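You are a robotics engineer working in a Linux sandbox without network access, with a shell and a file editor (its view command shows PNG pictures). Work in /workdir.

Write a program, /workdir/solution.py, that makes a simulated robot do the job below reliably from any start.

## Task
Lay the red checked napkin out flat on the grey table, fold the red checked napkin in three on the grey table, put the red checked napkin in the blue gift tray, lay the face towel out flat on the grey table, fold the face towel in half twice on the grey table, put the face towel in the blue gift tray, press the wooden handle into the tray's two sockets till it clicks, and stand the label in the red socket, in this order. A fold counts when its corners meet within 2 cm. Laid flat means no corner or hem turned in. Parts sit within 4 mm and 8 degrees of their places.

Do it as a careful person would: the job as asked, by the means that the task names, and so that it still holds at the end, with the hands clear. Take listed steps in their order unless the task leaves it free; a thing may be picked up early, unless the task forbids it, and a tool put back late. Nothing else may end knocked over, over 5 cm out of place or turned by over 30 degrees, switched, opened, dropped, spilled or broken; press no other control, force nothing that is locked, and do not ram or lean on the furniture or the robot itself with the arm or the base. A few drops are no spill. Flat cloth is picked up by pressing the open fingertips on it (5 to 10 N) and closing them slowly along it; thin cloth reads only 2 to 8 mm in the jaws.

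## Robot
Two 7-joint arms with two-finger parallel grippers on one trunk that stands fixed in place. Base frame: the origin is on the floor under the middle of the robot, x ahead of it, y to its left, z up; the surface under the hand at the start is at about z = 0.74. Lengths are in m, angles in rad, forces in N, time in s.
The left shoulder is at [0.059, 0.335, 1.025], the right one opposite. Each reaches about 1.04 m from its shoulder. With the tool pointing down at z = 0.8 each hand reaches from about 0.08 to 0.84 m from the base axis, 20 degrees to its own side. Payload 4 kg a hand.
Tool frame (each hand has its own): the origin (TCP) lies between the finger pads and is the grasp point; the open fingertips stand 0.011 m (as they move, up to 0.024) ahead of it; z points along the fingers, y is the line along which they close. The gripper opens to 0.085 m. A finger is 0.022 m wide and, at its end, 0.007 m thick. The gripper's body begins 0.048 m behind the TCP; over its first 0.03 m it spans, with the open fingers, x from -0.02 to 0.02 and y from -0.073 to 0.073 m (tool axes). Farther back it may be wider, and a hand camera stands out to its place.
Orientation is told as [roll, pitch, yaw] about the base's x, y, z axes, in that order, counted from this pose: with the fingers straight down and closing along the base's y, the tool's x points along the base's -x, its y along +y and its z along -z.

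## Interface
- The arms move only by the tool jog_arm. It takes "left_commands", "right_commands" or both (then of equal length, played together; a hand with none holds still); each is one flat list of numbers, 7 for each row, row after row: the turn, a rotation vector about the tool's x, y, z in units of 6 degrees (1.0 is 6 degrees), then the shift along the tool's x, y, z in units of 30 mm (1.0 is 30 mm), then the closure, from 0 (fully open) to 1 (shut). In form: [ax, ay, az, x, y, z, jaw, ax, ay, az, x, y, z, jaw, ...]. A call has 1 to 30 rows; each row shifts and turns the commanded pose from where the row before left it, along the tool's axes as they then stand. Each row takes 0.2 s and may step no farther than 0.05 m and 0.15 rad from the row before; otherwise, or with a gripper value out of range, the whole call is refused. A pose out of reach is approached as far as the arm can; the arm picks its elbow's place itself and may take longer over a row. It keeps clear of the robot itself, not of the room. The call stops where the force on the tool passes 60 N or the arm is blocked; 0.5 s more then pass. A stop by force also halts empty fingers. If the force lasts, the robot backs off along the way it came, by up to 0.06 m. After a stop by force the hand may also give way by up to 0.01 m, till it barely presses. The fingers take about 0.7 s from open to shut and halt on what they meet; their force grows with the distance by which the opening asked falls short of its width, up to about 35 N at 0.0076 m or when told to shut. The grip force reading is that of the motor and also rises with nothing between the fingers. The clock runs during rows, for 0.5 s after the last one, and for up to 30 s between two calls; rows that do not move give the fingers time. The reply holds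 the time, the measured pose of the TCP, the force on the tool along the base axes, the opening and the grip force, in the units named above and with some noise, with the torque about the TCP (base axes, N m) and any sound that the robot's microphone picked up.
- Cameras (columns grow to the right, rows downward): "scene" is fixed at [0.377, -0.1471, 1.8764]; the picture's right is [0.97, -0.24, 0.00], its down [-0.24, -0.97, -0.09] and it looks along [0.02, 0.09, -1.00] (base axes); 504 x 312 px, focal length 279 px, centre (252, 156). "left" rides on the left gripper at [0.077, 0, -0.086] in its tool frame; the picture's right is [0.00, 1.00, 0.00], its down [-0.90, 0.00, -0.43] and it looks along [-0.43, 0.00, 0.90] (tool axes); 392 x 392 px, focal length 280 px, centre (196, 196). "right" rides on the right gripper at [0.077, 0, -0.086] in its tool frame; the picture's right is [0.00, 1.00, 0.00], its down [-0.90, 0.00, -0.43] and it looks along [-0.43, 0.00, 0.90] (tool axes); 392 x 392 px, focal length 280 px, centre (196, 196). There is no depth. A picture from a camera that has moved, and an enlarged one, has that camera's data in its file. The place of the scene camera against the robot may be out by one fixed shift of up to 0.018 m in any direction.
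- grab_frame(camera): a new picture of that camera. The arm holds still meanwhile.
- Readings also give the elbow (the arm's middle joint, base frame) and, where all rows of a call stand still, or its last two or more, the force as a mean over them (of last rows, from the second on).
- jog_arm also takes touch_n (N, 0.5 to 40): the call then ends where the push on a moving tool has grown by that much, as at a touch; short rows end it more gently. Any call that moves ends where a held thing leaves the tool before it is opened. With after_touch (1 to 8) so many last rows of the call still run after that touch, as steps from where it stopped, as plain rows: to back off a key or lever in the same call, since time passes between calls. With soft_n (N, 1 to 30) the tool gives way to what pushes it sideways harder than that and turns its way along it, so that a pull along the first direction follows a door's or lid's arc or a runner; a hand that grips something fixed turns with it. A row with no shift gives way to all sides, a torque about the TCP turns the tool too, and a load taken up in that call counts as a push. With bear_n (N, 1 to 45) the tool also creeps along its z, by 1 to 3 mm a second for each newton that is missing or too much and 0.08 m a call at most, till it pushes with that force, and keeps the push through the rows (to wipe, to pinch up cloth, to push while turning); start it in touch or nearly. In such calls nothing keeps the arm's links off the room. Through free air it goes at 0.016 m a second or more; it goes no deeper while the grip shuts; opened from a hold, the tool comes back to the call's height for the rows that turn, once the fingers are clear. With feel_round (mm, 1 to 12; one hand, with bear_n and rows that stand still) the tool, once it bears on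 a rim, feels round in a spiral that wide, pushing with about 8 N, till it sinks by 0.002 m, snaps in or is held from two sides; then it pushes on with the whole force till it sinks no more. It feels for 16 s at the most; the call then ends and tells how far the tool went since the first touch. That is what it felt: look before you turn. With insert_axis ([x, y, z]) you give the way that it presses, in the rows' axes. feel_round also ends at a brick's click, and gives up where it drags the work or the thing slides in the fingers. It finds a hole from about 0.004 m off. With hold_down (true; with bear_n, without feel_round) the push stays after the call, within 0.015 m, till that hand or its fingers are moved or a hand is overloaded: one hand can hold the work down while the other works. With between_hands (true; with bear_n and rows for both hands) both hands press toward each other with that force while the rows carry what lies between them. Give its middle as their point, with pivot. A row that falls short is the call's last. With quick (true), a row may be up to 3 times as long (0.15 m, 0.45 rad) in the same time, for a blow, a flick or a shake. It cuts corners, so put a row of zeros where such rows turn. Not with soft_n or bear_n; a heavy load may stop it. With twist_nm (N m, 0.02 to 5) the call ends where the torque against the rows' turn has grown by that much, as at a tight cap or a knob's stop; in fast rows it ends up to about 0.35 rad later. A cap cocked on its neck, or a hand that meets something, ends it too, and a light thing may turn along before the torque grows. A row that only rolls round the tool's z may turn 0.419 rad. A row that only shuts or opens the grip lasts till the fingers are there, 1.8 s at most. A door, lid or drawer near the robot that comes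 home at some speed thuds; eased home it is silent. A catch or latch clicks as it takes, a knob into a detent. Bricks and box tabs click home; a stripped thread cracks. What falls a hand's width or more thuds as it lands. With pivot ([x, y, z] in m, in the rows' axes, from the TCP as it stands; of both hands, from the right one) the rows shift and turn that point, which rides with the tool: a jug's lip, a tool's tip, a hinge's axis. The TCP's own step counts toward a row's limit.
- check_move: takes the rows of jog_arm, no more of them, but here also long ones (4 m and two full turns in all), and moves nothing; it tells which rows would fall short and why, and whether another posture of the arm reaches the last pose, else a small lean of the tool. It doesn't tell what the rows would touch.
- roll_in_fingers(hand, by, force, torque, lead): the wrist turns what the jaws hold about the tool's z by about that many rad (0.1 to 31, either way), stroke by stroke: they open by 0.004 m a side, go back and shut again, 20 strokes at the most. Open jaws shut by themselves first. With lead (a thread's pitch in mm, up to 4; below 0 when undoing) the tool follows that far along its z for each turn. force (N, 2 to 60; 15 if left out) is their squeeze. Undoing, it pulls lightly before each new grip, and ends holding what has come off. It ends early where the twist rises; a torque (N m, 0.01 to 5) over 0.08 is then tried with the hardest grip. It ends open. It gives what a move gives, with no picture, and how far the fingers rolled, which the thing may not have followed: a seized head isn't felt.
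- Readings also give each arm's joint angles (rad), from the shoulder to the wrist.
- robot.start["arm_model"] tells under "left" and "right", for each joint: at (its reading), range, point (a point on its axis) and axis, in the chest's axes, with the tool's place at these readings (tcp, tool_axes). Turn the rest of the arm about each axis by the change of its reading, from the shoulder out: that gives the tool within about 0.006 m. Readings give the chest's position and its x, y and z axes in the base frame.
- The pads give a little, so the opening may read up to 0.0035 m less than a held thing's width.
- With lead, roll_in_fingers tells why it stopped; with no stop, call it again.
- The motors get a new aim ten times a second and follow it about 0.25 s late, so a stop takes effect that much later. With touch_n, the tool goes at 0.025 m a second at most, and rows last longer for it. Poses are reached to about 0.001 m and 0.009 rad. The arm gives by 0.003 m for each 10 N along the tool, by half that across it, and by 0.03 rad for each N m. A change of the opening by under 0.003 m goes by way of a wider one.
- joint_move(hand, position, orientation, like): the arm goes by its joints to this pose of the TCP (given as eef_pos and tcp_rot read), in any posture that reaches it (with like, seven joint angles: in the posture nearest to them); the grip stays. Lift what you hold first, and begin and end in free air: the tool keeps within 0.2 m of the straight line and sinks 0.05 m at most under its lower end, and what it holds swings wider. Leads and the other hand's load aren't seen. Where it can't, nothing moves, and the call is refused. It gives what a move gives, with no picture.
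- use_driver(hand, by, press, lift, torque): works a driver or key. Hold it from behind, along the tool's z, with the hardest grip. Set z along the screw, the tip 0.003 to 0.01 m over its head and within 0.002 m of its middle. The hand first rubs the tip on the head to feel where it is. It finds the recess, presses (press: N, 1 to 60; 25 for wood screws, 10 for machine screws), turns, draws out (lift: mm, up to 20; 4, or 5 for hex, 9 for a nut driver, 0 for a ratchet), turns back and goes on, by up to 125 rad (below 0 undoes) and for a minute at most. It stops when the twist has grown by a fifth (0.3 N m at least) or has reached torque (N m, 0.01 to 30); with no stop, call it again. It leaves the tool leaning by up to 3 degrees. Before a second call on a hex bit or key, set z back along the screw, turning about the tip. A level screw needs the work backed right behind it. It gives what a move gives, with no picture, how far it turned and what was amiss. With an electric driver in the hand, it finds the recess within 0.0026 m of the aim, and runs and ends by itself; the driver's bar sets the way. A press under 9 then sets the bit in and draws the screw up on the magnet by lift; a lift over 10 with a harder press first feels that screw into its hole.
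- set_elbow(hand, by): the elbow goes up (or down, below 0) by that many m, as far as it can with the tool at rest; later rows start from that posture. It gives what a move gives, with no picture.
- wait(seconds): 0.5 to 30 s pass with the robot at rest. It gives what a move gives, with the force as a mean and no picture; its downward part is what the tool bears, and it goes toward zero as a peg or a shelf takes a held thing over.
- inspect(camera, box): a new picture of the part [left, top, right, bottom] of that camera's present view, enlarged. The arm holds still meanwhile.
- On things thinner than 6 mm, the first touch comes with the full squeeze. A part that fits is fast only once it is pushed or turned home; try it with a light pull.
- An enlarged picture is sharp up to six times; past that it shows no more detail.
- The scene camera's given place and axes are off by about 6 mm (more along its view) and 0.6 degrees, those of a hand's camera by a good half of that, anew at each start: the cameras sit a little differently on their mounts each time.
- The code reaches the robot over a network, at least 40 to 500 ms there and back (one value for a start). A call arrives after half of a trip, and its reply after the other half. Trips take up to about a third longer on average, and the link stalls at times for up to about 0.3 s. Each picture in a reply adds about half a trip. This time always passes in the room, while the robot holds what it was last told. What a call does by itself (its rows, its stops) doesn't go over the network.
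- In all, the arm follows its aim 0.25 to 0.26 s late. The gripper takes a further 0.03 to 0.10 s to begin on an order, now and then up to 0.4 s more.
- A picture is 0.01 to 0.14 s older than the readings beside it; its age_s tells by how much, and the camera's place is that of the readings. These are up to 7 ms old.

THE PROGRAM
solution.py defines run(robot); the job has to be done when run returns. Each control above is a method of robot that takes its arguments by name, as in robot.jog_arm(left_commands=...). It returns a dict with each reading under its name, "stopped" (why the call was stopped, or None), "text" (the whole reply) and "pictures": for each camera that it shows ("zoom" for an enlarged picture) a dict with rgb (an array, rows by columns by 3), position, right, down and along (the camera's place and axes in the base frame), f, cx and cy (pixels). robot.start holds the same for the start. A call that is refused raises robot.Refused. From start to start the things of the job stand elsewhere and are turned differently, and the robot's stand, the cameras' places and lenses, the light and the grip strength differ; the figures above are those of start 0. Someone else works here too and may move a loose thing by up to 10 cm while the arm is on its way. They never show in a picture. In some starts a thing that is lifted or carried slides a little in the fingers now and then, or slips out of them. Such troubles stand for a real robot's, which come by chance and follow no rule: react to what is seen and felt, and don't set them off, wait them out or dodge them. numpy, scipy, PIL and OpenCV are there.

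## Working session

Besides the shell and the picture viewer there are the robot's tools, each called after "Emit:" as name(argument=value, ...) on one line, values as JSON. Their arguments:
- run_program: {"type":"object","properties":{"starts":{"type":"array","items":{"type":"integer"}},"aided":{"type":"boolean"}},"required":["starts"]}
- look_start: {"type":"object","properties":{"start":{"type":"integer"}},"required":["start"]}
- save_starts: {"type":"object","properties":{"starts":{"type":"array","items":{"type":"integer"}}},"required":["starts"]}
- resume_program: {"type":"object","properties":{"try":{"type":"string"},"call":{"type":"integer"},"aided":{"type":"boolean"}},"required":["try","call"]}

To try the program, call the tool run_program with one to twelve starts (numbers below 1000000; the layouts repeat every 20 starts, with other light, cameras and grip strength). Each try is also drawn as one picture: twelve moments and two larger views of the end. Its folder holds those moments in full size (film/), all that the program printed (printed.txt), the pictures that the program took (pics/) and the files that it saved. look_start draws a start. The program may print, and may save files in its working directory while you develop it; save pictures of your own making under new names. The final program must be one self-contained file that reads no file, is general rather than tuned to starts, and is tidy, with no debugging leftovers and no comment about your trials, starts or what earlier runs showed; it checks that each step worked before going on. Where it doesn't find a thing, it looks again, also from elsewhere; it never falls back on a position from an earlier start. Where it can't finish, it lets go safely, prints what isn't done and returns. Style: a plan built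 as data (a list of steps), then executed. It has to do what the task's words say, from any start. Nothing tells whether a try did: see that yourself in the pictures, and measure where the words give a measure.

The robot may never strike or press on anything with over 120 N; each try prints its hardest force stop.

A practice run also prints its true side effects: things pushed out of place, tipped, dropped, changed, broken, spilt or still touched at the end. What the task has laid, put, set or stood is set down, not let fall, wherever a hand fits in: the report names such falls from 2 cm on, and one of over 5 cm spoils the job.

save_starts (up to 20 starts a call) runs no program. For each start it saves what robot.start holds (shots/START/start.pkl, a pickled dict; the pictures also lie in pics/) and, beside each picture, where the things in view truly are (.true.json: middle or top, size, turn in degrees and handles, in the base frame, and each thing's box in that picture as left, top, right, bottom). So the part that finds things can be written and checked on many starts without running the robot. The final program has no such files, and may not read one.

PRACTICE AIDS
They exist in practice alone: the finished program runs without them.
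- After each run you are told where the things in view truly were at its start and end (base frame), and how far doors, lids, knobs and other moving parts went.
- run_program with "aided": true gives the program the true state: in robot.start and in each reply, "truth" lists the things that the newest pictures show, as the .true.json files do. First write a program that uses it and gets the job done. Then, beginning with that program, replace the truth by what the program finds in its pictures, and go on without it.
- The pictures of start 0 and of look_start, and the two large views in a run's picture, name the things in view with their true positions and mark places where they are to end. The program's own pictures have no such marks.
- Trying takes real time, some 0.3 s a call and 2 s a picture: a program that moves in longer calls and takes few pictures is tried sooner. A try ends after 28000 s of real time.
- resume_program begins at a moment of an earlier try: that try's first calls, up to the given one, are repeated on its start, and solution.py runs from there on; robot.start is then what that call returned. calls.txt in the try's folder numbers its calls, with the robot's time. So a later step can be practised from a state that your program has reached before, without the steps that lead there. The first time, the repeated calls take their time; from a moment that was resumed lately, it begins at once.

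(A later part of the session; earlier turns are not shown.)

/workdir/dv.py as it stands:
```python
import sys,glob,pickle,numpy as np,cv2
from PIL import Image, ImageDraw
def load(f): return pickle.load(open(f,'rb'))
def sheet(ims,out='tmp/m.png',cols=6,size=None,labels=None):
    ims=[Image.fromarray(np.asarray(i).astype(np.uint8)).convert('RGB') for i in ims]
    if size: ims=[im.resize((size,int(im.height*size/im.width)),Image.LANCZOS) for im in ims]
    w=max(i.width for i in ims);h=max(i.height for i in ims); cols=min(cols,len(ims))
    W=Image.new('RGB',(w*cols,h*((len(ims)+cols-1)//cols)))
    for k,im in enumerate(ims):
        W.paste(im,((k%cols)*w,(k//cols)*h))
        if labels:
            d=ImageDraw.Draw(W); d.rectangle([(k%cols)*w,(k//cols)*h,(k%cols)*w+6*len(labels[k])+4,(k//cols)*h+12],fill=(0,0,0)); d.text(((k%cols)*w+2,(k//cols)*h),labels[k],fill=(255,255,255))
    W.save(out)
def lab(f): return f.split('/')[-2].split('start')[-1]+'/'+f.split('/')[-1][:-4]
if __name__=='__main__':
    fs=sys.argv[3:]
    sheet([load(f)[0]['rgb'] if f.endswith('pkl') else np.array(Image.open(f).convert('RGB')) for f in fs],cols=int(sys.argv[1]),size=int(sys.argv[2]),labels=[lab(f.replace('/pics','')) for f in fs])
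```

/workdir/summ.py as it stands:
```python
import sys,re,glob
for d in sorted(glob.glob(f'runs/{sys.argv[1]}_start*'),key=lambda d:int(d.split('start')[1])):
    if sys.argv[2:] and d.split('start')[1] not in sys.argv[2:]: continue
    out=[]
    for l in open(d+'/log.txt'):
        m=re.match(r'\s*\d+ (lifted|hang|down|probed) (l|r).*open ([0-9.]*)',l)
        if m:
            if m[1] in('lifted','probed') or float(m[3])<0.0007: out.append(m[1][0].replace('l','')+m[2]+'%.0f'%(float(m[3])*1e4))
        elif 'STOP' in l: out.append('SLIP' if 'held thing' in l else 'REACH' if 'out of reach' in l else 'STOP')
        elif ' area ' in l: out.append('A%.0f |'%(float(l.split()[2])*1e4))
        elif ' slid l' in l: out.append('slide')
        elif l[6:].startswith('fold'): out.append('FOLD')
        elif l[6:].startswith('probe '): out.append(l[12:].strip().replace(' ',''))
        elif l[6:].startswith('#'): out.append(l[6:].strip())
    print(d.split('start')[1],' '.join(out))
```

View /workdir/tmp/m.png

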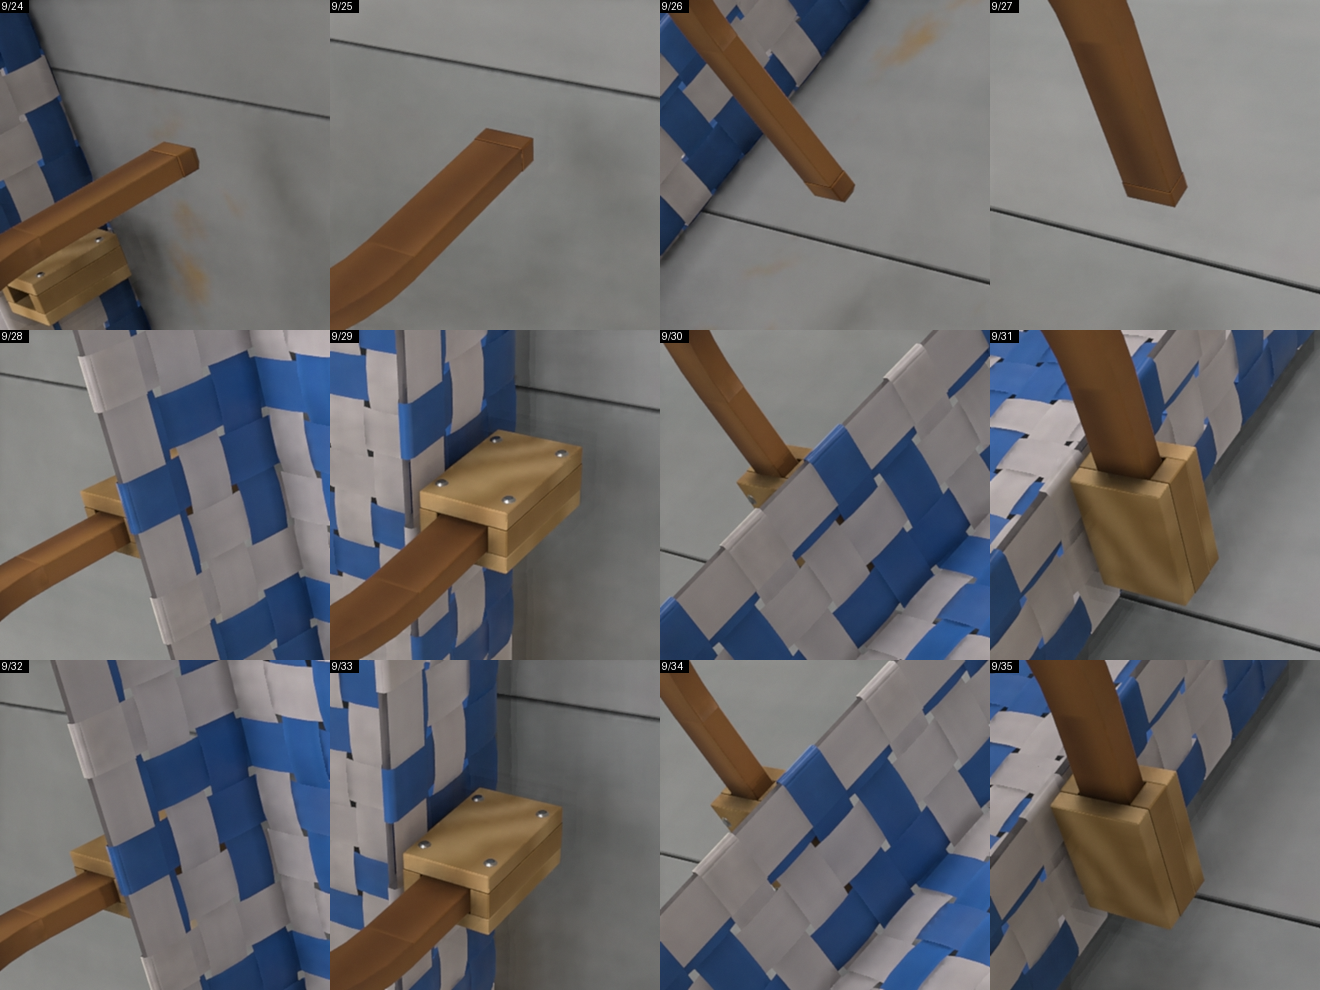

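```bash
cd /workdir && for r in 023 024 025; do for d in runs/${r}_start*; do grep -A1 -E " area 0.0(1[6-9]|2[0-7]|3[6-9]|4[01])" $d/log.txt | grep -B1 -E "true \(" | grep -v '^--' | sed -e 's/\[\[.*top/top/' -e 's/mid.*//' | paste - - | sed -e "s#^#${d#runs/} #" | cut -c1-260; done; done 2>/dev/null | awk '{ $2=""; print }' | head -120
```

```text
023_start0  area 0.0378 len [0.2727, 0.1346, 0.2721, 0.1396] fault [0.0051, 0.0051, 0.0066, 0.0039] 645 true (-2 137 271 1 z15) (2 138 2 270 z9) (135 5 -2 274 z10) (135 -0 268 4 z7) top 0.762
023_start0  area 0.0196 len [0.1469, 0.1407, 0.1396, 0.1326] fault [0.0109, 0.0109, 0.0095, 0.0022] 753 true (3 137 130 9 z15) (-6 139 2 137 z15) (133 -1 3 144 z9) (140 -1 132 15 z8) top 0.782
023_start0  area 0.0195 len [0.1344, 0.1329, 0.1511, 0.142] fault [0.0027, 0.0039, 0.0203, 0.0203] 907 true (-4 138 133 -1 z23) (-5 155 0 132 z25) (148 1 18 124 z16) (133 2 139 2 z28) top 0.78
023_start0  area 0.0194 len [0.1343, 0.1328, 0.1504, 0.1421] fault [0.0026, 0.0041, 0.0208, 0.0208] 925 true (-4 138 133 -1 z23) (-5 154 0 132 z25) (148 1 18 124 z16) (133 1 139 2 z28) top 0.78
023_start0  area 0.0375 len [0.1346, 0.2737, 0.1338, 0.2779] fault [0.0037, 0.0044, 0.0028, 0.0037] 1527 true (-3 137 274 -1 z8) (-4 138 1 272 z8) (134 0 2 276 z12) (131 3 279 -1 z14) top 0.756
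023_start0  area 0.0203 len [0.1424, 0.1396, 0.1368, 0.1521] fault [0.0114, 0.0042, 0.0037, 0.0114] 1612 true (-0 137 1 139 z10) (134 2 2 149 z20) (132 10 151 0 z16) (4 138 133 7 z31) top 0.771
023_start0  area 0.0199 len [0.1359, 0.1335, 0.1339, 0.1642] fault [0.0118, 0.0025, 0.0077, 0.0118] 1739 true (-2 164 7 124 z18) (160 0 8 127 z6) (130 2 133 2 z24) (-2 135 132 0 z23) top 0.78
023_start0  area 0.0199 len [0.1332, 0.134, 0.1638, 0.1365] fault [0.0027, 0.0075, 0.0126, 0.0126] 1755 true (-2 164 7 125 z18) (160 0 9 128 z6) (130 2 133 3 z24) (-3 136 132 0 z23) top 0.78
023_start0  area 0.0384 len [0.139, 0.2727, 0.1405, 0.2746] fault [0.004, 0.0012, 0.0062, 0.0062] 2717 true (0 139 271 2 z3) (-1 142 -0 273 z3) (134 7 -2 277 z5) (135 4 276 -1 z4) top 0.757
023_start0  area 0.0208 len [0.1525, 0.139, 0.1419, 0.1458] fault [0.0182, 0.0058, 0.0031, 0.0182] 2785 true (3 139 -1 140 z15) (138 4 1 145 z23) (150 1 129 17 z3) (11 141 133 6 z31) top 0.784
023_start0  area 0.0195 len [0.1451, 0.1386, 0.136, 0.1413] fault [0.0145, 0.0051, 0.005, 0.0145] 2875 true (0 138 134 2 z19) (2 139 -3 138 z12) (126 15 -2 146 z6) (136 3 140 5 z35) top 0.792
023_start11  area 0.0241 len [0.0901, 0.2718, 0.0888, 0.2689] fault [0.009, 0.0072, 0.0072, 0.0063] 2244 true (-1 91 265 6 z2) (9 79 -2 272 z1) (85 4 1 267 z1) (85 5 267 1 z1) top 0.764
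023_start11  area 0.0195 len [0.2543, 0.0714, 0.2696, 0.087] fault [0.0087, 0.0047, 0.01, 0.0107] 2562 true (-3 257 71 -0 z4) (6 262 5 66 z30) (272 -9 19 69 z9) (259 -10 86 2 z8) top 0.775
023_start2  area 0.0222 len [0.0774, 0.2551, 0.0929, 0.2689] fault [0.0068, 0.0049, 0.0057, 0.0068] 1374 true (-2 94 3 249 z1) (88 5 0 267 z7) (70 6 265 2 z1) (2 75 254 1 z15) top 0.763
023_start2  area 0.0205 len [0.2669, 0.0741, 0.2585, 0.085] fault [0.0054, 0.0069, 0.0073, 0.0058] 1599 true (6 69 254 5 z5) (10 75 -1 259 z1) (81 4 2 265 z13) (69 5 265 0 z5) top 0.77
023_start3  area 0.0227 len [0.2687, 0.0905, 0.2654, 0.0802] fault [0.0091, 0.0103, 0.0103, 0.0091] 1827 true (-7 97 252 13 z6) (-7 88 4 261 z1) (70 10 3 266 z14) (85 5 267 2 z8) top 0.775
023_start3  area 0.0188 len [0.0778, 0.2594, 0.0727, 0.2513] fault [0.0127, 0.0127, 0.004, 0.0069] 2163 true (-1 260 72 1 z11) (-5 256 2 70 z6) (255 -4 -5 83 z13) (258 2 81 -3 z9) top 0.771
023_start3  area 0.0395 len [0.2763, 0.1419, 0.2798, 0.1394] fault [0.0029, 0.0029, 0.0032, 0.0026] 2842 true (3 139 277 3 z16) (2 138 4 276 z17) (138 2 0 276 z6) (140 2 278 -2 z7) top 0.76
023_start3  area 0.0198 len [0.1467, 0.1426, 0.1369, 0.1363] fault [0.0091, 0.0067, 0.0053, 0.0091] 2958 true (3 139 129 8 z16) (-3 140 10 127 z22) (135 2 11 136 z20) (138 4 143 4 z27) top 0.782
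023_start3  area 0.0196 len [0.1316, 0.1346, 0.158, 0.138] fault [0.0041, 0.0091, 0.0091, 0.0071] 3056 true (3 152 10 123 z30) (153 3 5 133 z27) (127 3 136 2 z37) (-1 132 138 -4 z21) top 0.783
023_start5  area 0.0228 len [0.0824, 0.2568, 0.0912, 0.2688] fault [0.0091, 0.0058, 0.0067, 0.0091] 2464 true (-8 98 1 254 z1) (84 7 -2 269 z8) (74 8 264 3 z1) (-3 86 248 8 z20) top 0.766
023_start5  area 0.0219 len [0.0844, 0.2609, 0.0836, 0.2638] fault [0.0062, 0.0061, 0.0042, 0.0062] 2708 true (9 75 5 255 z1) (82 2 0 263 z1) (80 5 262 1 z6) (16 68 261 1 z10) top 0.772
023_start9  area 0.0225 len [0.0918, 0.259, 0.0819, 0.2632] fault [0.0211, 0.0106, 0.0057, 0.0211] 2226 true (-4 86 -2 260 z1) (75 6 2 261 z13) (73 19 257 5 z9) (-10 102 244 12 z6) top 0.765
023_start9  area 0.0223 len [0.1092, 0.2478, 0.0788, 0.2655] fault [0.019, 0.019, 0.0171, 0.0154] 2399 true (6 244 61 16 z10) (13 250 10 66 z39) (258 -3 10 99 z23) (235 -2 98 12 z4) top 0.779
024_start0  area 0.0232 len [0.0937, 0.2708, 0.0821, 0.2678] fault [0.0131, 0.0131, 0.0076, 0.0076] 623 true (-3 85 8 261 z1) (74 8 2 266 z1) (90 3 269 -2 z1) (12 82 268 1 z1) top 0.766
024_start0  area 0.0224 len [0.0953, 0.2664, 0.0796, 0.262] fault [0.0143, 0.0143, 0.0055, 0.0055] 808 true (-3 83 5 260 z1) (75 5 0 262 z2) (90 5 264 -1 z1) (13 82 268 -2 z1) top 0.766
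024_start0  area 0.0232 len [0.0853, 0.2573, 0.0896, 0.2762] fault [0.0084, 0.0021, 0.0059, 0.0084] 1590 true (-2 91 -2 256 z1) (85 4 2 271 z10) (80 5 268 6 z7) (2 83 259 -2 z8) top 0.761
024_start0  area 0.0235 len [0.2754, 0.0908, 0.2559, 0.0873] fault [0.0074, 0.0064, 0.0038, 0.0074] 1743 true (2 89 256 -1 z8) (0 86 0 254 z1) (81 5 2 271 z12) (88 3 268 6 z5) top 0.759
024_start1  area 0.0221 len [0.0825, 0.268, 0.0777, 0.2766] fault [0.0056, 0.0084, 0.0028, 0.0056] 1706 true (4 78 268 0 z9) (2 75 -2 270 z1) (78 -1 1 275 z2) (82 0 269 8 z12) top 0.759
024_start1  area 0.0221 len [0.0817, 0.2727, 0.0796, 0.2736] fault [0.0055, 0.0091, 0.0091, 0.0055] 1832 true (5 77 272 1 z10) (9 71 -1 273 z1) (77 3 -1 274 z14) (83 -1 264 9 z13) top 0.761
024_start10  area 0.022 len [0.2802, 0.0763, 0.2646, 0.0856] fault [0.0093, 0.0081, 0.0068, 0.0093] 1771 true (-5 81 251 11 z2) (-3 87 1 262 z3) (80 4 5 274 z9) (73 3 271 6 z1) top 0.763
024_start10  area 0.025 len [0.1222, 0.2404, 0.092, 0.2611] fault [0.023, 0.0095, 0.0181, 0.023] 1939 true (8 233 90 3 z14) (8 246 14 78 z11) (266 -8 15 108 z4) (241 -2 119 2 z16) top 0.777
024_start11  area 0.0231 len [0.0868, 0.262, 0.0852, 0.2734] fault [0.006, 0.0034, 0.0052, 0.006] 741 true (6 80 258 4 z10) (1 84 2 260 z3) (82 3 2 271 z1) (80 6 269 3 z1) top 0.76
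024_start11  area 0.0221 len [0.2635, 0.0869, 0.2574, 0.0824] fault [0.0054, 0.0054, 0.0054, 0.0047] 884 true (7 80 253 4 z11) (2 80 -1 259 z2) (80 2 -1 264 z7) (80 7 260 2 z14) top 0.761
024_start2  area 0.0219 len [0.0826, 0.2595, 0.0799, 0.2745] fault [0.0053, 0.0039, 0.0026, 0.0053] 1015 true (6 77 260 -1 z10) (-0 80 -3 262 z1) (84 -4 6 268 z12) (84 -1 268 5 z8) top 0.77
024_start2  area 0.022 len [0.085, 0.2617, 0.0794, 0.2708] fault [0.0057, 0.0054, 0.0042, 0.0057] 1159 true (-1 80 -1 262 z4) (75 4 0 269 z8) (85 -1 266 5 z7) (8 76 263 -1 z13) top 0.771
024_start3  area 0.0242 len [0.0931, 0.2621, 0.0918, 0.2699] fault [0.0091, 0.0083, 0.0151, 0.0151] 1497 true (-1 93 -2 264 z1) (77 15 1 267 z1) (85 8 268 1 z2) (-5 98 253 8 z1) top 0.772
024_start5  area 0.0191 len [0.0687, 0.2652, 0.0722, 0.2729] fault [0.0061, 0.0025, 0.0056, 0.0061] 1516 true (-3 75 -3 268 z2) (68 4 3 270 z13) (64 4 267 4 z3) (-1 70 260 4 z1) top 0.764
024_start5  area 0.0187 len [0.0702, 0.2684, 0.0694, 0.2651] fault [0.0052, 0.0052, 0.0049, 0.0049] 1733 true (1 69 -3 271 z5) (64 6 -1 266 z6) (68 2 261 4 z3) (3 67 264 4 z1) top 0.763
024_start7  area 0.022 len [0.2739, 0.0843, 0.2621, 0.0781] fault [0.0051, 0.0048, 0.004, 0.0051] 1750 true (1 83 263 -3 z1) (-5 83 0 261 z1) (74 4 5 268 z14) (81 3 271 1 z1) top 0.761
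024_start7  area 0.0219 len [0.2634, 0.0892, 0.2586, 0.0765] fault [0.0031, 0.0031, 0.0036, 0.0037] 1889 true (0 89 256 1 z11) (-1 77 -2 260 z1) (76 -0 -0 263 z4) (90 -0 263 0 z1) top 0.762
024_start8  area 0.0238 len [0.0955, 0.2776, 0.0809, 0.2697] fault [0.019, 0.019, 0.0082, 0.0063] 714 true (7 74 2 274 z2) (81 0 2 267 z12) (89 7 270 -1 z14) (-1 96 259 18 z4) top 0.766
024_start8  area 0.0239 len [0.094, 0.2671, 0.0883, 0.2674] fault [0.0177, 0.0177, 0.0085, 0.0049] 827 true (12 76 3 264 z11) (84 5 2 265 z12) (91 3 269 -2 z13) (-2 95 250 16 z5) top 0.766
024_start8  area 0.0231 len [0.0801, 0.273, 0.0883, 0.2742] fault [0.0033, 0.011, 0.011, 0.0064] 1586 true (-1 81 273 0 z1) (0 88 13 260 z5) (87 1 8 266 z10) (77 4 272 1 z4) top 0.758
024_start8  area 0.0236 len [0.0793, 0.2763, 0.0972, 0.273] fault [0.0025, 0.016, 0.016, 0.0152] 1740 true (2 94 17 259 z6) (89 8 13 260 z10) (78 1 273 0 z5) (1 78 277 -1 z1) top 0.758
024_start9  area 0.0218 len [0.2791, 0.081, 0.2601, 0.0801] fault [0.0069, 0.0069, 0.0038, 0.0059] 1447 true (3 77 259 -0 z14) (-5 84 1 256 z1) (74 6 5 272 z1) (75 6 275 1 z2) top 0.758
024_start9  area 0.0218 len [0.2673, 0.0808, 0.2599, 0.0836] fault [0.0048, 0.0048, 0.0055, 0.0055] 1606 true (3 77 260 -0 z12) (5 79 -1 260 z2) (80 3 3 264 z10) (77 4 267 -0 z2) top 0.757
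025_start0  area 0.0221 len [0.0897, 0.2637, 0.0789, 0.2683] fault [0.0098, 0.0098, 0.0031, 0.0053] 654 true (-4 83 1 263 z1) (75 4 0 268 z14) (84 5 269 -2 z14) (6 83 263 1 z1) top 0.764
025_start0  area 0.0261 len [0.2566, 0.1269, 0.2499, 0.079] fault [0.007, 0.007, 0.0071, 0.0085] 749 true (1 125 247 1 z7) (5 72 -5 255 z22) (71 7 -4 257 z18) (125 0 248 7 z12) top 0.769
025_start0  area 0.0369 len [0.2328, 0.1623, 0.2463, 0.1688] fault [0.0245, 0.0244, 0.0132, 0.0245] 926 true (3 239 7 149 z17) (238 -1 16 150 z11) (243 -17 135 32 z4) (-4 236 119 37 z15) top 0.772
025_start0  area 0.0395 len [0.2758, 0.1401, 0.2783, 0.1419] fault [0.0026, 0.0026, 0.0026, 0.0024] 1610 true (2 138 276 2 z16) (4 138 3 275 z17) (141 1 -1 276 z3) (139 1 276 -1 z3) top 0.759
025_start0  area 0.0203 len [0.1484, 0.1445, 0.1384, 0.1382] fault [0.0077, 0.0077, 0.0056, 0.0077] 1746 true (4 139 129 10 z15) (-0 139 9 129 z14) (138 1 8 140 z11) (139 6 145 3 z24) top 0.784
025_start0  area 0.0204 len [0.1327, 0.1412, 0.1391, 0.1595] fault [0.0053, 0.0053, 0.0126, 0.0126] 1832 true (12 129 138 -1 z38) (-3 160 17 122 z17) (157 2 -1 134 z16) (135 6 129 4 z34) top 0.788
025_start1  area 0.0237 len [0.0911, 0.2708, 0.0862, 0.2708] fault [0.013, 0.013, 0.0055, 0.0067] 463 true (-2 93 256 15 z8) (5 81 -3 274 z1) (83 3 2 269 z1) (87 4 267 4 z1) top 0.758
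025_start1  area 0.0254 len [0.1003, 0.2819, 0.0905, 0.2632] fault [0.0225, 0.0225, 0.0065, 0.0026] 619 true (6 84 -1 279 z2) (92 -1 1 261 z10) (97 2 261 1 z1) (5 94 260 20 z1) top 0.761
025_start1  area 0.0254 len [0.1001, 0.2814, 0.0877, 0.267] fault [0.0198, 0.0198, 0.0066, 0.0066] 747 true (2 85 -2 280 z1) (80 7 -1 268 z3) (102 -2 264 2 z1) (2 97 263 18 z1) top 0.762
025_start1  area 0.0254 len [0.0997, 0.281, 0.088, 0.2671] fault [0.0191, 0.0191, 0.0067, 0.0067] 756 true (2 85 -2 280 z1) (80 7 -1 269 z3) (101 -2 264 2 z1) (1 97 263 18 z1) top 0.762
025_start1  area 0.0221 len [0.1011, 0.2705, 0.0749, 0.2614] fault [0.0229, 0.0229, 0.006, 0.0181] 894 true (-4 272 70 5 z4) (2 259 2 73 z9) (263 -2 5 95 z13) (250 20 102 -3 z4) top 0.769
025_start1  area 0.0379 len [0.2723, 0.1433, 0.2737, 0.1345] fault [0.0105, 0.0105, 0.0015, 0.0046] 1332 true (3 140 269 5 z4) (-1 135 1 273 z5) (133 1 1 272 z3) (134 10 274 -1 z3) top 0.759
025_start1  area 0.0199 len [0.137, 0.1416, 0.143, 0.1421] fault [0.0067, 0.0067, 0.0045, 0.0048] 1415 true (3 139 1 141 z19) (140 3 1 141 z18) (136 1 138 3 z22) (-1 139 123 19 z3) top 0.783
025_start1  area 0.0204 len [0.1473, 0.1497, 0.1334, 0.1456] fault [0.016, 0.016, 0.0027, 0.0105] 1520 true (3 146 136 -3 z19) (0 146 1 132 z22) (142 4 7 139 z16) (146 3 129 18 z28) top 0.782
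025_start1  area 0.0204 len [0.1481, 0.1498, 0.1332, 0.1448] fault [0.0163, 0.0163, 0.0026, 0.0108] 1534 true (3 145 137 -3 z19) (0 145 2 131 z22) (142 3 7 140 z16) (146 2 129 19 z28) top 0.782
025_start10  area 0.025 len [0.2763, 0.0907, 0.2712, 0.0902] fault [0.006, 0.006, 0.0039, 0.0036] 974 true (9 82 269 2 z19) (4 86 7 265 z23) (90 0 2 274 z8) (88 3 270 5 z1) top 0.765
025_start10  area 0.0254 len [0.0927, 0.2776, 0.0937, 0.2661] fault [0.0106, 0.0106, 0.0088, 0.0032] 1141 true (12 81 274 2 z7) (5 89 10 266 z11) (96 -2 1 264 z1) (99 -6 262 3 z7) top 0.762
025_start10  area 0.0222 len [0.0928, 0.2412, 0.0932, 0.2268] fault [0.0099, 0.0099, 0.0051, 0.0044] 1269 true (10 83 237 2 z6) (4 89 0 240 z2) (91 2 -5 232 z10) (96 -3 222 3 z9) top 0.77
025_start10  area 0.026 len [0.1086, 0.2518, 0.121, 0.2669] fault [0.0216, 0.0295, 0.0295, 0.0216] 1395 true (50 66 1 254 z9) (106 11 -1 262 z7) (81 27 245 8 z18) (11 96 247 -2 z11) top 0.783
025_start10  area 0.0276 len [0.2507, 0.1176, 0.237, 0.1379] fault [0.0245, 0.0245, 0.0297, 0.0297] 1517 true (38 94 3 234 z12) (110 25 -12 254 z8) (90 26 225 13 z11) (22 92 237 -4 z7) top 0.78
025_start11  area 0.0221 len [0.0835, 0.2555, 0.0857, 0.2743] fault [0.0137, 0.006, 0.0085, 0.0137] 1286 true (2 81 253 0 z10) (3 82 -1 257 z5) (81 4 6 267 z12) (72 11 264 5 z6) top 0.758
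025_start11  area 0.023 len [0.0837, 0.2621, 0.0919, 0.2674] fault [0.0076, 0.0151, 0.0151, 0.0076] 1463 true (18 74 1 262 z14) (94 -2 4 264 z1) (78 6 262 5 z7) (3 80 262 1 z9) top 0.761
025_start11  area 0.0228 len [0.0843, 0.2587, 0.0927, 0.2637] fault [0.0093, 0.016, 0.016, 0.0093] 1578 true (22 71 0 259 z17) (89 3 -0 264 z1) (78 7 258 5 z7) (2 82 258 1 z9) top 0.761
025_start11  area 0.0228 len [0.0846, 0.2603, 0.0925, 0.2622] fault [0.0091, 0.0166, 0.0166, 0.0091] 1587 true (22 70 1 260 z17) (89 3 -1 263 z1) (78 7 258 4 z7) (2 82 259 1 z9) top 0.761
025_start11  area 0.0222 len [0.0828, 0.2637, 0.091, 0.2563] fault [0.0092, 0.0157, 0.0157, 0.0092] 1680 true (21 70 -1 262 z13) (90 0 -2 258 z1) (76 7 249 6 z6) (0 83 259 2 z7) top 0.76
025_start2  area 0.0216 len [0.2745, 0.0826, 0.2615, 0.0756] fault [0.0041, 0.0033, 0.0029, 0.0019] 1273 true (-1 83 264 -3 z1) (1 75 -1 261 z4) (78 -2 5 268 z1) (82 -0 269 5 z14) top 0.771
025_start2  area 0.0237 len [0.0915, 0.2627, 0.0864, 0.2641] fault [0.005, 0.005, 0.0041, 0.0045] 1433 true (4 82 -1 264 z5) (89 -2 1 263 z11) (90 1 262 2 z7) (-2 93 261 2 z1) top 0.762
025_start2  area 0.0237 len [0.0938, 0.2636, 0.0844, 0.267] fault [0.0069, 0.0069, 0.0071, 0.0071] 1588 true (-1 86 -1 264 z4) (74 10 0 266 z5) (90 4 265 1 z2) (-5 98 258 5 z1) top 0.762
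025_start2  area 0.027 len [0.267, 0.0801, 0.2568, 0.1358] fault [0.0197, 0.0131, 0.0131, 0.0197] 1758 true (12 65 254 2 z1) (5 126 -2 258 z12) (116 17 3 252 z1) (82 -0 247 8 z18) top 0.766
025_start2  area 0.0266 len [0.2516, 0.0812, 0.2578, 0.1345] fault [0.0149, 0.0151, 0.0151, 0.0149] 1873 true (14 64 253 2 z1) (13 121 -7 261 z1) (118 17 -3 241 z6) (82 -1 240 6 z8) top 0.761
025_start3  area 0.0227 len [0.0863, 0.2666, 0.0855, 0.2657] fault [0.0079, 0.0064, 0.0064, 0.0079] 1280 true (-1 86 8 258 z1) (83 2 -3 269 z12) (78 8 264 1 z8) (5 81 264 3 z3) top 0.766
025_start3  area 0.0233 len [0.0894, 0.2614, 0.0887, 0.2658] fault [0.0062, 0.0085, 0.0085, 0.0058] 1459 true (-2 91 10 250 z1) (87 2 -2 268 z7) (86 3 262 4 z12) (3 86 259 3 z1) top 0.767
025_start3  area 0.0273 len [0.2574, 0.115, 0.2676, 0.0935] fault [0.0046, 0.0046, 0.0115, 0.0115] 1564 true (-1 115 264 3 z7) (18 74 -1 267 z20) (89 4 -6 263 z10) (114 0 251 4 z1) top 0.762
025_start3  area 0.0261 len [0.1209, 0.2488, 0.1112, 0.2416] fault [0.0062, 0.0116, 0.0116, 0.0101] 1752 true (-4 251 92 18 z16) (-12 255 19 91 z16) (243 -2 7 114 z7) (252 -4 120 1 z4) top 0.768
025_start4  area 0.0251 len [0.1003, 0.2644, 0.0878, 0.2693] fault [0.0055, 0.0048, 0.0079, 0.0079] 945 true (-5 93 -1 265 z2) (79 8 1 267 z13) (96 4 268 -0 z1) (8 92 257 6 z19) top 0.766
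025_start4  area 0.0237 len [0.1007, 0.2528, 0.0881, 0.2498] fault [0.0064, 0.0064, 0.0098, 0.0098] 1110 true (1 87 -4 256 z1) (78 10 -2 252 z1) (99 1 250 -0 z1) (10 90 247 5 z19) top 0.771
025_start5  area 0.0196 len [0.2778, 0.0716, 0.2648, 0.0699] fault [0.0085, 0.0085, 0.0118, 0.0038] 1030 true (-18 89 252 9 z1) (-0 70 -3 267 z1) (66 4 2 273 z1) (66 5 270 6 z13) top 0.764
025_start5  area 0.0192 len [0.2741, 0.0696, 0.2575, 0.0711] fault [0.0093, 0.0093, 0.0149, 0.005] 1229 true (-20 88 244 8 z1) (-0 71 -2 255 z1) (67 4 -1 269 z1) (63 5 264 8 z13) top 0.757
025_start5  area 0.0194 len [0.2774, 0.0714, 0.2626, 0.071] fault [0.009, 0.009, 0.011, 0.0052] 1369 true (-16 87 250 9 z1) (-2 73 2 257 z1) (67 4 0 273 z8) (67 3 268 8 z14) top 0.759
025_start5  area 0.0194 len [0.2778, 0.0716, 0.2624, 0.0707] fault [0.0092, 0.0092, 0.0114, 0.0048] 1389 true (-16 87 250 8 z1) (-2 73 2 257 z1) (66 4 0 273 z8) (67 3 268 9 z14) top 0.759
025_start5  area 0.0193 len [0.2757, 0.07, 0.2587, 0.0735] fault [0.0115, 0.0087, 0.0131, 0.0115] 1546 true (-19 89 242 11 z1) (4 69 -2 259 z1) (61 12 2 268 z15) (64 5 266 6 z14) top 0.761
025_start6  area 0.0227 len [0.2728, 0.0889, 0.2594, 0.0806] fault [0.0043, 0.0043, 0.0036, 0.0043] 1287 true (0 88 261 -2 z2) (-2 82 4 254 z15) (76 4 4 266 z14) (83 5 270 2 z11) top 0.761
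025_start6  area 0.0238 len [0.0921, 0.2675, 0.0909, 0.255] fault [0.0089, 0.0122, 0.0122, 0.0043] 1464 true (4 86 8 259 z1) (94 -3 -2 257 z8) (96 -4 251 1 z4) (8 84 264 1 z4) top 0.757
025_start6  area 0.0224 len [0.0914, 0.2508, 0.0842, 0.2528] fault [0.0079, 0.0064, 0.0052, 0.0079] 1578 true (-3 87 7 243 z0) (81 3 -4 256 z3) (82 9 250 2 z1) (-1 91 237 13 z18) top 0.769
025_start6  area 0.0226 len [0.0949, 0.2586, 0.0807, 0.2566] fault [0.0051, 0.0063, 0.0063, 0.0065] 1704 true (9 71 3 255 z14) (86 -4 13 242 z27) (90 4 253 1 z4) (3 92 261 -4 z7) top 0.778
025_start6  area 0.0219 len [0.2519, 0.079, 0.258, 0.093] fault [0.0099, 0.0099, 0.0091, 0.0066] 1825 true (19 237 -7 87 z20) (262 -5 5 88 z7) (258 -6 93 -0 z7) (7 244 71 8 z21) top 0.773
025_start7  area 0.0225 len [0.2763, 0.0839, 0.2638, 0.0827] fault [0.0066, 0.0066, 0.0039, 0.005] 705 true (-3 87 258 4 z1) (-3 85 3 260 z1) (76 7 4 271 z1) (77 7 272 3 z14) top 0.762
025_start7  area 0.0244 len [0.2769, 0.0915, 0.2569, 0.0914] fault [0.013, 0.013, 0.0085, 0.0035] 868 true (-10 100 253 2 z9) (-1 92 2 251 z8) (88 3 0 272 z6) (85 5 267 8 z6) top 0.755
025_start7  area 0.0245 len [0.0977, 0.259, 0.0892, 0.2711] fault [0.0089, 0.0058, 0.0119, 0.0119] 992 true (5 84 -2 261 z1) (77 12 1 267 z9) (96 2 263 8 z14) (-5 102 258 -0 z2) top 0.761
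025_start7  area 0.0277 len [0.2409, 0.1128, 0.2404, 0.1188] fault [0.018, 0.018, 0.0094, 0.0098] 1186 true (-8 121 223 17 z1) (9 110 0 239 z5) (117 2 -20 261 z1) (114 -1 218 23 z1) top 0.784
025_start8  area 0.0203 len [0.0686, 0.2652, 0.0795, 0.2702] fault [0.0055, 0.0117, 0.0066, 0.0066] 1538 true (-5 74 262 2 z1) (-4 83 3 261 z6) (74 5 0 269 z2) (62 6 269 1 z14) top 0.767
025_start8  area 0.0196 len [0.2685, 0.069, 0.2533, 0.0788] fault [0.0114, 0.0051, 0.0117, 0.0114] 1672 true (-4 73 249 2 z1) (-3 81 2 249 z3) (69 10 1 265 z6) (64 4 262 3 z14) top 0.771
025_start8  area 0.0196 len [0.2681, 0.0687, 0.253, 0.0796] fault [0.0119, 0.0049, 0.0116, 0.0119] 1689 true (-4 73 249 2 z1) (-2 81 2 249 z3) (69 10 2 264 z6) (64 4 263 2 z14) top 0.771
025_start8  area 0.0191 len [0.255, 0.0673, 0.2455, 0.0836] fault [0.0056, 0.0042, 0.0061, 0.0056] 1823 true (-5 73 241 4 z1) (-9 92 11 232 z2) (78 5 -1 255 z1) (63 4 252 1 z13) top 0.772
025_start9  area 0.0222 len [0.2772, 0.0788, 0.2602, 0.0838] fault [0.0084, 0.0084, 0.0119, 0.0057] 1322 true (-5 83 260 -2 z6) (4 79 1 257 z9) (81 2 5 269 z13) (71 7 272 3 z1) top 0.758
025_start9  area 0.022 len [0.2674, 0.0805, 0.2625, 0.0835] fault [0.0029, 0.0029, 0.0043, 0.0028] 1495 true (1 80 265 -2 z4) (4 79 3 260 z11) (84 -1 5 262 z13) (78 3 266 1 z2) top 0.759
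025_start9  area 0.0222 len [0.1078, 0.244, 0.0771, 0.2437] fault [0.0089, 0.0089, 0.0044, 0.0143] 1601 true (7 70 -0 243 z13) (80 -3 1 242 z12) (99 8 241 2 z14) (9 98 240 4 z6) top 0.782
```

```bash
cd /workdir && python3 -c "
import json
t=json.load(open('shots/0/pics/000_scene.true.json'))
print(json.dumps(t)[:5000])"; ls shots/0/pics; python3 summ.py 023; python3 summ.py 025
```

```text
{"time_s": 0.0, "things": [{"name": "red checked napkin", "centre": [0.412, 0.218, 0.767], "corners": [[0.465, 0.173, 0.745], [0.479, 0.267, 0.779], [0.362, 0.267, 0.744], [0.366, 0.149, 0.744]], "top_z": 0.809, "box": [222, 77, 256, 114]}, {"name": "grey table", "top": [0.605, -0.1, 0.74], "size": [1.28, 0.65], "yaw": -90.0}, {"name": "blue gift tray", "top": [0.5, -0.415, 0.743], "size": [0.182, 0.34], "yaw": -90.0}, {"name": "face towel", "centre": [0.636, 0.221, 0.76], "corners": [[0.738, 0.332, 0.757], [0.635, 0.331, 0.746], [0.535, 0.151, 0.753], [0.718, 0.106, 0.743]], "top_z": 0.801, "box": [268, 51, 317, 107]}, {"name": "label", "centre": [0.584, 0.062, 0.79], "size": [0.05, 0.005, 0.09], "yaw": -76.0, "tilt": 2, "foot_top_z": [0.744, 0.836], "box": [285, 112, 293, 125]}, {"name": "tray handle", "centre": [0.62, -0.093, 0.819], "size": [0.235, 0.007, 0.147], "yaw": -76.0, "tilt": 3, "foot_top_z": [0.745, 0.892], "box": [291, 128, 323, 182]}, {"name": "woven table mat", "centre": [0.394, 0.215, 0.741], "size": [0.19, 0.19, 0.003], "yaw": -89.0, "tilt": 0, "foot_top_z": [0.74, 0.743], "box": [206, 72, 261, 126]}, {"name": "woven table mat", "centre": [0.631, 0.247, 0.741], "size": [0.19, 0.19, 0.003], "yaw": -86.0, "tilt": 0, "foot_top_z": [0.74, 0.743], "box": [259, 56, 284, 100]}, {"name": "trimmings holder", "centre": [0.617, -0.069, 0.752], "size": [0.313, 0.05, 0.024], "yaw":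 -76.0, "tilt": 0, "foot_top_z": [0.74, 0.764], "box": [278, 114, 327, 187]}, {"name": "gift tray", "centre": [0.492, -0.415, 0.769], "size": [0.246, 0.37, 0.058], "yaw": -90.0, "tilt": 0, "foot_top_z": [0.74, 0.797], "box": [249, 207, 349, 281]}]}
000_left.json
000_left.png
000_left.true.json
000_right.json
000_right.png
000_right.true.json
000_scene.json
000_scene.png
000_scene.true.json
0 A373 | l45 r0 r0 r35 SLIP hr6 A350 | l40 r36 A756 | FOLD l25 r36 A378 | #b 0.003 FOLD l73 r69 A196 | #stack 11 FOLD r98 A195 | #tray 14 #tray 15 A194 | r41 A199 | l23 r41 A452 | l36 r45 A764 | FOLD l34 r59 A375 | #b 0.003 FOLD l74 r81 A203 | #stack 28 FOLD r148 A199 | #tray 31 #tray 32 A199 | r41 A331 | l37 r70 A348 | l65 r63 A352 | l41 r70 A361 | SLIP l42 r1 SLIP r0 r31 SLIP hr1 A369 | l62 r41 A668 | slide A765 | FOLD l33 r31 A384 | #b 0.003 FOLD l81 r79 A208 | #stack 53 FOLD r95 A195 | #tray 56 #tray 57
1 A135 | l1 l8 A200 | l17 r40 A324 | l15 r20 A613 | slide A677 | #rub21 True A641 | l18 r18 A664 | slide A684 | #rub19 True A637 | l21 r22 A651 | slide A685 | #rub18 True A643 | l23 r17 A675 | slide A686 | #rub17 True A646 | l23 r22 #flip A587 | slide A591 | l25 r31 A555 | slide A580 | l25 r32 A564 | slide A582 | l19 r20 SLIP hl0 A256 | l20 r15 A486 | l26 r17 A607 | #the red checked napkin does not come to lie flat
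2 A140 | l24 A211 | l23 r24 A291 | l21 r24 A408 | l21 r39 A349 | l18 r21 A606 | slide A676 | FOLD l24 r21 # hems [0.0095, 0.0191] A222 | #end 19 FOLD l32 r59 l26 l20 #nocarry A205 | l61 r51 A193 | l19 r20 A320 | l36 r20 A270 | l0 r16 l27 A554 | slide A655 | #rub15 True #rub11 True A664 | l18 r22 A569 | slide A662 | #rub11 True A673 | #the red checked napkin does not come to lie flat
3 A137 | l41 A165 | l3 l13 SLIP hl0 A207 | l19 A215 | l42 r1 r18 A216 | l20 r22 A252 | l16 r69 A509 | l16 r15 A638 | slide A662 | l15 r15 A625 | slide A673 | FOLD l20 r22 # hems [0.01, 0.0073] A227 | #end 27 FOLD l21 r68 l84 A188 | #tray 30 A381 | l35 r0 r5 r31 SLIP hr0 A420 | l62 r0 r44 A564 | l34 r47 A728 | slide A772 | FOLD l39 r41 A395 | #b 0.003 FOLD l52 r67 l61 A198 | #stack 46 FOLD r139 A196 | #tray 49 #tray 50
4 A130 | l45 A166 | l22 r23 A224 | l21 r19 A159 | l40 A167 | l47 r31 A164 | r23 A168 | l28 r76 A285 | l24 r25 A287 | l19 r19 A501 | l21 r20 A607 | slide A653 | #rub10 True #rub13 True A643 | l19 r19 A606 | slide A663 | #rub17 True A641 | l25 r24 #flip A577 | slide A597 | #the red checked napkin does not come to lie flat
5 A141 | l26 A226 | l22 r13 A327 | l9 SLIP hl3 A209 | l24 r21 A234 | l17 r24 A197 | l25 r24 A206 | r0 r16 A267 | l21 r17 A387 | l18 r25 A559 | slide A643 | #rub10 True #rub14 True #rub18 True A659 | l19 r15 A651 | slide A677 | #rub11 True A655 | l20 r27 A670 | slide A685 | #rub9 True A673 | FOLD l16 r22 # hems [0.0, 0.011] A228 | #end 43 FOLD l29 r31 l32 r35 l32 #nocarry A219 | #the red checked napkin does not come to lie flat
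6 A135 | l33 A172 | l18 A229 | l22 r18 A357 | l19 r26 SLIP hr1 A269 | l19 r21 STOP A199 | l44 r28 A139 | l87 A151 | l9 SLIP hl0 A205 | l20 r32 A260 | l25 r32 A234 | l18 r24 A231 | l20 r17 A209 | l29 r24 A380 | l15 r24 A472 | l25 r21 A187 | #the red checked napkin does not come to lie flat
7 A134 | l20 A187 | l21 r20 A280 | l27 r16 A305 | l25 r25 A293 | l16 r37 A341 | l23 r23 A611 | slide A656 | #rub16 True #rub12 True A646 | l24 r19 A656 | slide A673 | #rub16 True A637 | l20 r22 #flip A575 | slide A581 | l15 r20 A578 | slide A579 | l24 r33 A564 | slide A574 | l27 r30 A522 | #the red checked napkin does not come to lie flat
8 A131 | l19 A179 | l34 r30 A276 | l16 r25 A312 | l31 r25 A172 | l29 r25 A144 | r24 A135 | l34 A138 | l31 A154 | l29 A162 | l28 A160 | l19 A175 | l38 r28 A223 | l28 r21 A227 | l72 r21 A246 | l15 r20 SLIP hl0 A251 | l21 r20 A144 | #the red checked napkin does not come to lie flat
9 A131 | l22 A257 | l16 A307 | l19 r26 A363 | l16 r14 A191 | l12 r24 A202 | r9 A133 | l14 A147 | l15 A326 | l17 r22 A326 | l16 r21 A580 | slide A640 | #rub22 True #rub9 True A645 | l23 r13 A646 | slide A661 | #rub9 True A675 | FOLD l20 r16 # hems [0.0094, 0.0123] A225 | #end 37 FOLD l63 r47 A223 | #tray 40 A359 | SLIP l67 r4 r0 r35 SLIP hr0 A412 | l27 r37 A752 | #the face towel does not come to lie flat
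10 A161 | l19 A238 | l29 r16 A186 | r18 A290 | l26 r23 A180 | l23 r18 A336 | l16 r18 A585 | slide A625 | #rub37 True #rub28 True A222 | l47 r16 A274 | l19 r18 A166 | l1 l25 A232 | l24 r19 A310 | l22 r16 A449 | l14 r21 A564 | slide A657 | #rub18 True #rub24 True A628 | l19 r19 A650 | #the red checked napkin does not come to lie flat
11 A148 | l28 A187 | l26 A187 | l18 r19 A178 | l22 r22 A253 | l23 r27 A228 | l35 r26 A241 | l17 r23 A248 | l20 r30 STOP A340 | l23 r2 r18 A634 | slide A664 | l19 r18 A647 | slide A686 | FOLD l15 r14 # hems [0.0086, 0.007] A241 | #end 32 FOLD l40 r29 r24 r35 A195 | #tray 35 A365 | l54 r0 r39 SLIP hr1 A409 | l32 r55 A492 | l39 r34 A764 | #the face towel does not come to lie flat
0 A129 | l15 A227 | l25 r20 A275 | l29 r0 r4 r14 A430 | l19 r20 A619 | #slide slide A695 | FOLD l21 r16 # hems [0.0086, 0.0088] A221 | #end 17 #scoop 0.05 FOLD r38 A261 | #end 20 #scoop 0.05 FOLD r80 A355 | #end 23 FOLD r29 A369 | #tray 26 A373 | l0 l30 SLIP hl0 A246 | l27 SLIP hl2 A186 | l30 A302 | l75 r42 A556 | l75 r38 A628 | #slide slide A640 | l49 r39 A763 | #slide slide A775 | FOLD l39 r38 A395 | #b 0.003 FOLD l53 r82 l44 l64 A203 | #stack 51 FOLD r155 A204 | #tray 54 #tray 55
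1 A135 | l25 A274 | l33 r20 A495 | l22 r18 A626 | #slide slide A699 | FOLD l23 r23 # hems [0.0005, 0.0109] A237 | #end 15 #smooth A254 | #end 18 #scoop 0.037 FOLD r20 r22 r16 #nocarry A254 | #end 21 #scoop 0.037 #nocarry A254 | #end 24 FOLD r22 r28 A221 | #tray 27 A364 | SLIP l0 l31 SLIP hl4 A204 | l68 r0 r32 A306 | l26 r39 A751 | FOLD l44 r32 A379 | #b 0.003 FOLD l76 r83 A199 | #stack 41 FOLD r132 A204 | #tray 44 #tray 45 A204 | r1 r29 A328 | l68 r31 A692 | #the face towel does not come to lie flat
2 A139 | l25 A194 | l18 r20 A350 | l21 r17 A450 | l22 r20 A291 | l27 r21 A468 | l16 r21 A601 | #slide slide A670 | #rub23 True A672 | l20 r19 #flip A585 | #rub21 True #rub10 True #rub18 True A618 | l15 r19 A691 | #slide slide A700 | FOLD l24 r20 # hems [0.0025, 0.0039] A216 | #end 32 #smooth A237 | #end 35 #scoop 0.028 FOLD r16 r17 r18 #nocarry A237 | #end 38 #scoop 0.028 FOLD r13 r20 r34 A270 | #end 41 FOLD r15 r15 r16 #nocarry A266 | #the red checked napkin does not come to lie flat
3 A138 | l38 A165 | l14 A253 | l19 r39 A462 | l6 r20 hl6 A237 | l22 r19 A211 | l18 A218 | l26 r14 A269 | l23 r13 A566 | #slide slide A645 | #rub16 True A652 | l19 r20 A618 | #slide slide A673 | FOLD l20 r20 # hems [0.0057, 0.0066] A227 | #end 31 #smooth A233 | #end 34 #scoop 0.05 FOLD r39 A273 | #end 37 #scoop 0.05 FOLD r52 A289 | #end 40 FOLD r31 A261 | #tray 43
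4 A129 | l17 A267 | l61 r29 A351 | l32 r0 r16 A542 | l31 r21 A541 | l27 r15 A539 | l21 r17 A657 | #slide slide A693 | #rub15 True A695 | FOLD l22 r2 r29 # hems [0.0051, 0.0081] A251 | #end 23 #scoop 0.037 FOLD r19 r16 r20 #nocarry A237 | #end 26 #scoop 0.037 FOLD r32 A307 | #end 29 FOLD r21 r25 r22 #nocarry A295 | l22 r44 A411 | #the red checked napkin does not come to lie flat
5 A141 | l18 A238 | r24 A284 | l23 r16 A463 | l15 r23 A541 | l23 r77 A600 | #slide slide A678 | #rub16 True A679 | #rub10 True A681 | l20 r0 r16 #flip A583 | #rub11 True A591 | l21 r23 A691 | #slide slide A707 | FOLD l21 r19 # hems [0.0126, 0.0107] A196 | #end 31 #smooth A192 | #end 34 #scoop 0.028 FOLD r17 r0 r15 #nocarry A194 | #end 37 #scoop 0.028 #nocarry A194 | #end 40 FOLD r17 r24 r18 #nocarry A193 | #the red checked napkin does not come to lie flat
6 A135 | l19 A231 | l31 r28 A384 | l1 r20 l24 A257 | l22 r22 A418 | l22 r21 A536 | l22 r22 A633 | #slide slide A653 | #rub35 True #rub20 True A653 | l17 r20 #flip A607 | #rub24 True #rub19 True A633 | #rub11 True A637 | l20 r16 A667 | #slide slide A693 | FOLD l20 r23 # hems [0.0025, -0.0029] A227 | #end 34 #smooth A238 | #end 37 #scoop 0.05 FOLD r33 A224 | #end 40 #scoop 0.05 FOLD r29 A226 | #end 43 FOLD r32 A219 | #tray 46
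7 A134 | l18 A292 | l18 r18 A619 | #slide slide A658 | #rub14 True #rub13 True #rub40 True A671 | l19 r25 A674 | #slide slide A694 | #rub18 True A695 | FOLD l20 r20 # hems [0.0058, 0.0109] A225 | #end 22 #smooth A244 | #end 25 #scoop 0.037 FOLD r24 r26 A245 | #end 28 #scoop 0.037 FOLD r22 r20 r26 A277 | #end 31 FOLD
8 A131 | l20 A210 | l26 r6 hr6 A204 | l27 r20 A255 | l24 r28 A378 | l27 r16 A529 | l22 r21 A625 | #slide slide A650 | #rub13 True #rub13 True A650 | #rub10 True A652 | l20 r20 #flip A523 | SLIP l0 r23 l21 A619 | #slide slide A656 | #rub9 True #rub9 True A658 | l20 r20 A653 | #slide slide A672 | FOLD l16 r20 # hems [0.01, 0.0111] A203 | #end 37 #scoop 0.028 FOLD r20 r22 r23 #nocarry A196 | #end 40 #scoop 0.028 #nocarry A196 | #end 43 FOLD r18 r16 r18 #nocarry A191 | #the red checked napkin does not come to lie flat
9 A131 | l21 A188 | l27 A236 | SLIP l0 r24 l25 A363 | l22 r20 A437 | l14 r0 r17 A589 | #slide slide A635 | #rub11 True #rub11 True #rub36 True #rub10 True A635 | #rub13 True #rub32 True #rub9 True A647 | l17 r23 #flip A552 | #rub12 True A559 | l21 r22 A654 | #slide slide A692 | FOLD l16 r15 # hems [0.0061, 0.0052] A222 | #end 31 #smooth A220 | #end 34 #scoop 0.05 FOLD r37 A222 | #end 37 #scoop 0.05 FOLD r26 A317 | #end 40 FOLD r50 A313 | #tray 43
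10 A161 | l17 A204 | l20 r27 A345 | l22 r11 A274 | l18 r21 A426 | l24 r15 A481 | l16 r17 A522 | l20 r15 A642 | #slide slide A680 | FOLD l19 r15 # hems [0.0094, 0.0031] A250 | #end 23 #smooth A254 | #end 26 #scoop 0.037 FOLD r15 r15 r17 #nocarry A222 | #end 29 #scoop 0.037 FOLD r22 r29 A260 | #end 32 FOLD r19 r19 r20 #nocarry A276 | #the red checked napkin does not come to lie flat
11 A148 | l23 A207 | l21 A205 | l29 r21 A286 | l15 r24 A411 | l18 r16 A378 | l21 r19 A543 | l14 r14 A658 | #slide slide A678 | #rub21 True A673 | l15 r18 #flip A577 | #rub23 True A572 | l20 r16 A633 | #slide slide A676 | FOLD l21 r15 # hems [0.0051, 0.0042] A221 | #end 34 #smooth A230 | #end 37 #scoop 0.028 FOLD r17 r0 r15 #nocarry A228 | #end 40 #scoop 0.028 #nocarry A228 | #end 43 FOLD r22 r0 r0 #nocarry A222 | #the red checked napkin does not come to lie flat
```

```bash
cd /workdir && python3 - <<'E'
import pickle,numpy as np
from dv import sheet
ims=[];labs=[]
for run,k,ns in (('023',0,(13,14,15,30,31,32,55,56,57)),('023',3,(48,49,50)),('025',0,(53,54,55)),('025',1,(43,44,45))):
    for n in ns:
        ims.append(pickle.load(open(f'runs/{run}_start{k}/v{n:03d}.pkl','rb'))[0]['rgb']); labs.append(f'{run}/{k}/{n}')
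sheet(ims,cols=6,size=300,labels=labs)
E
```

```text
(no output)
```

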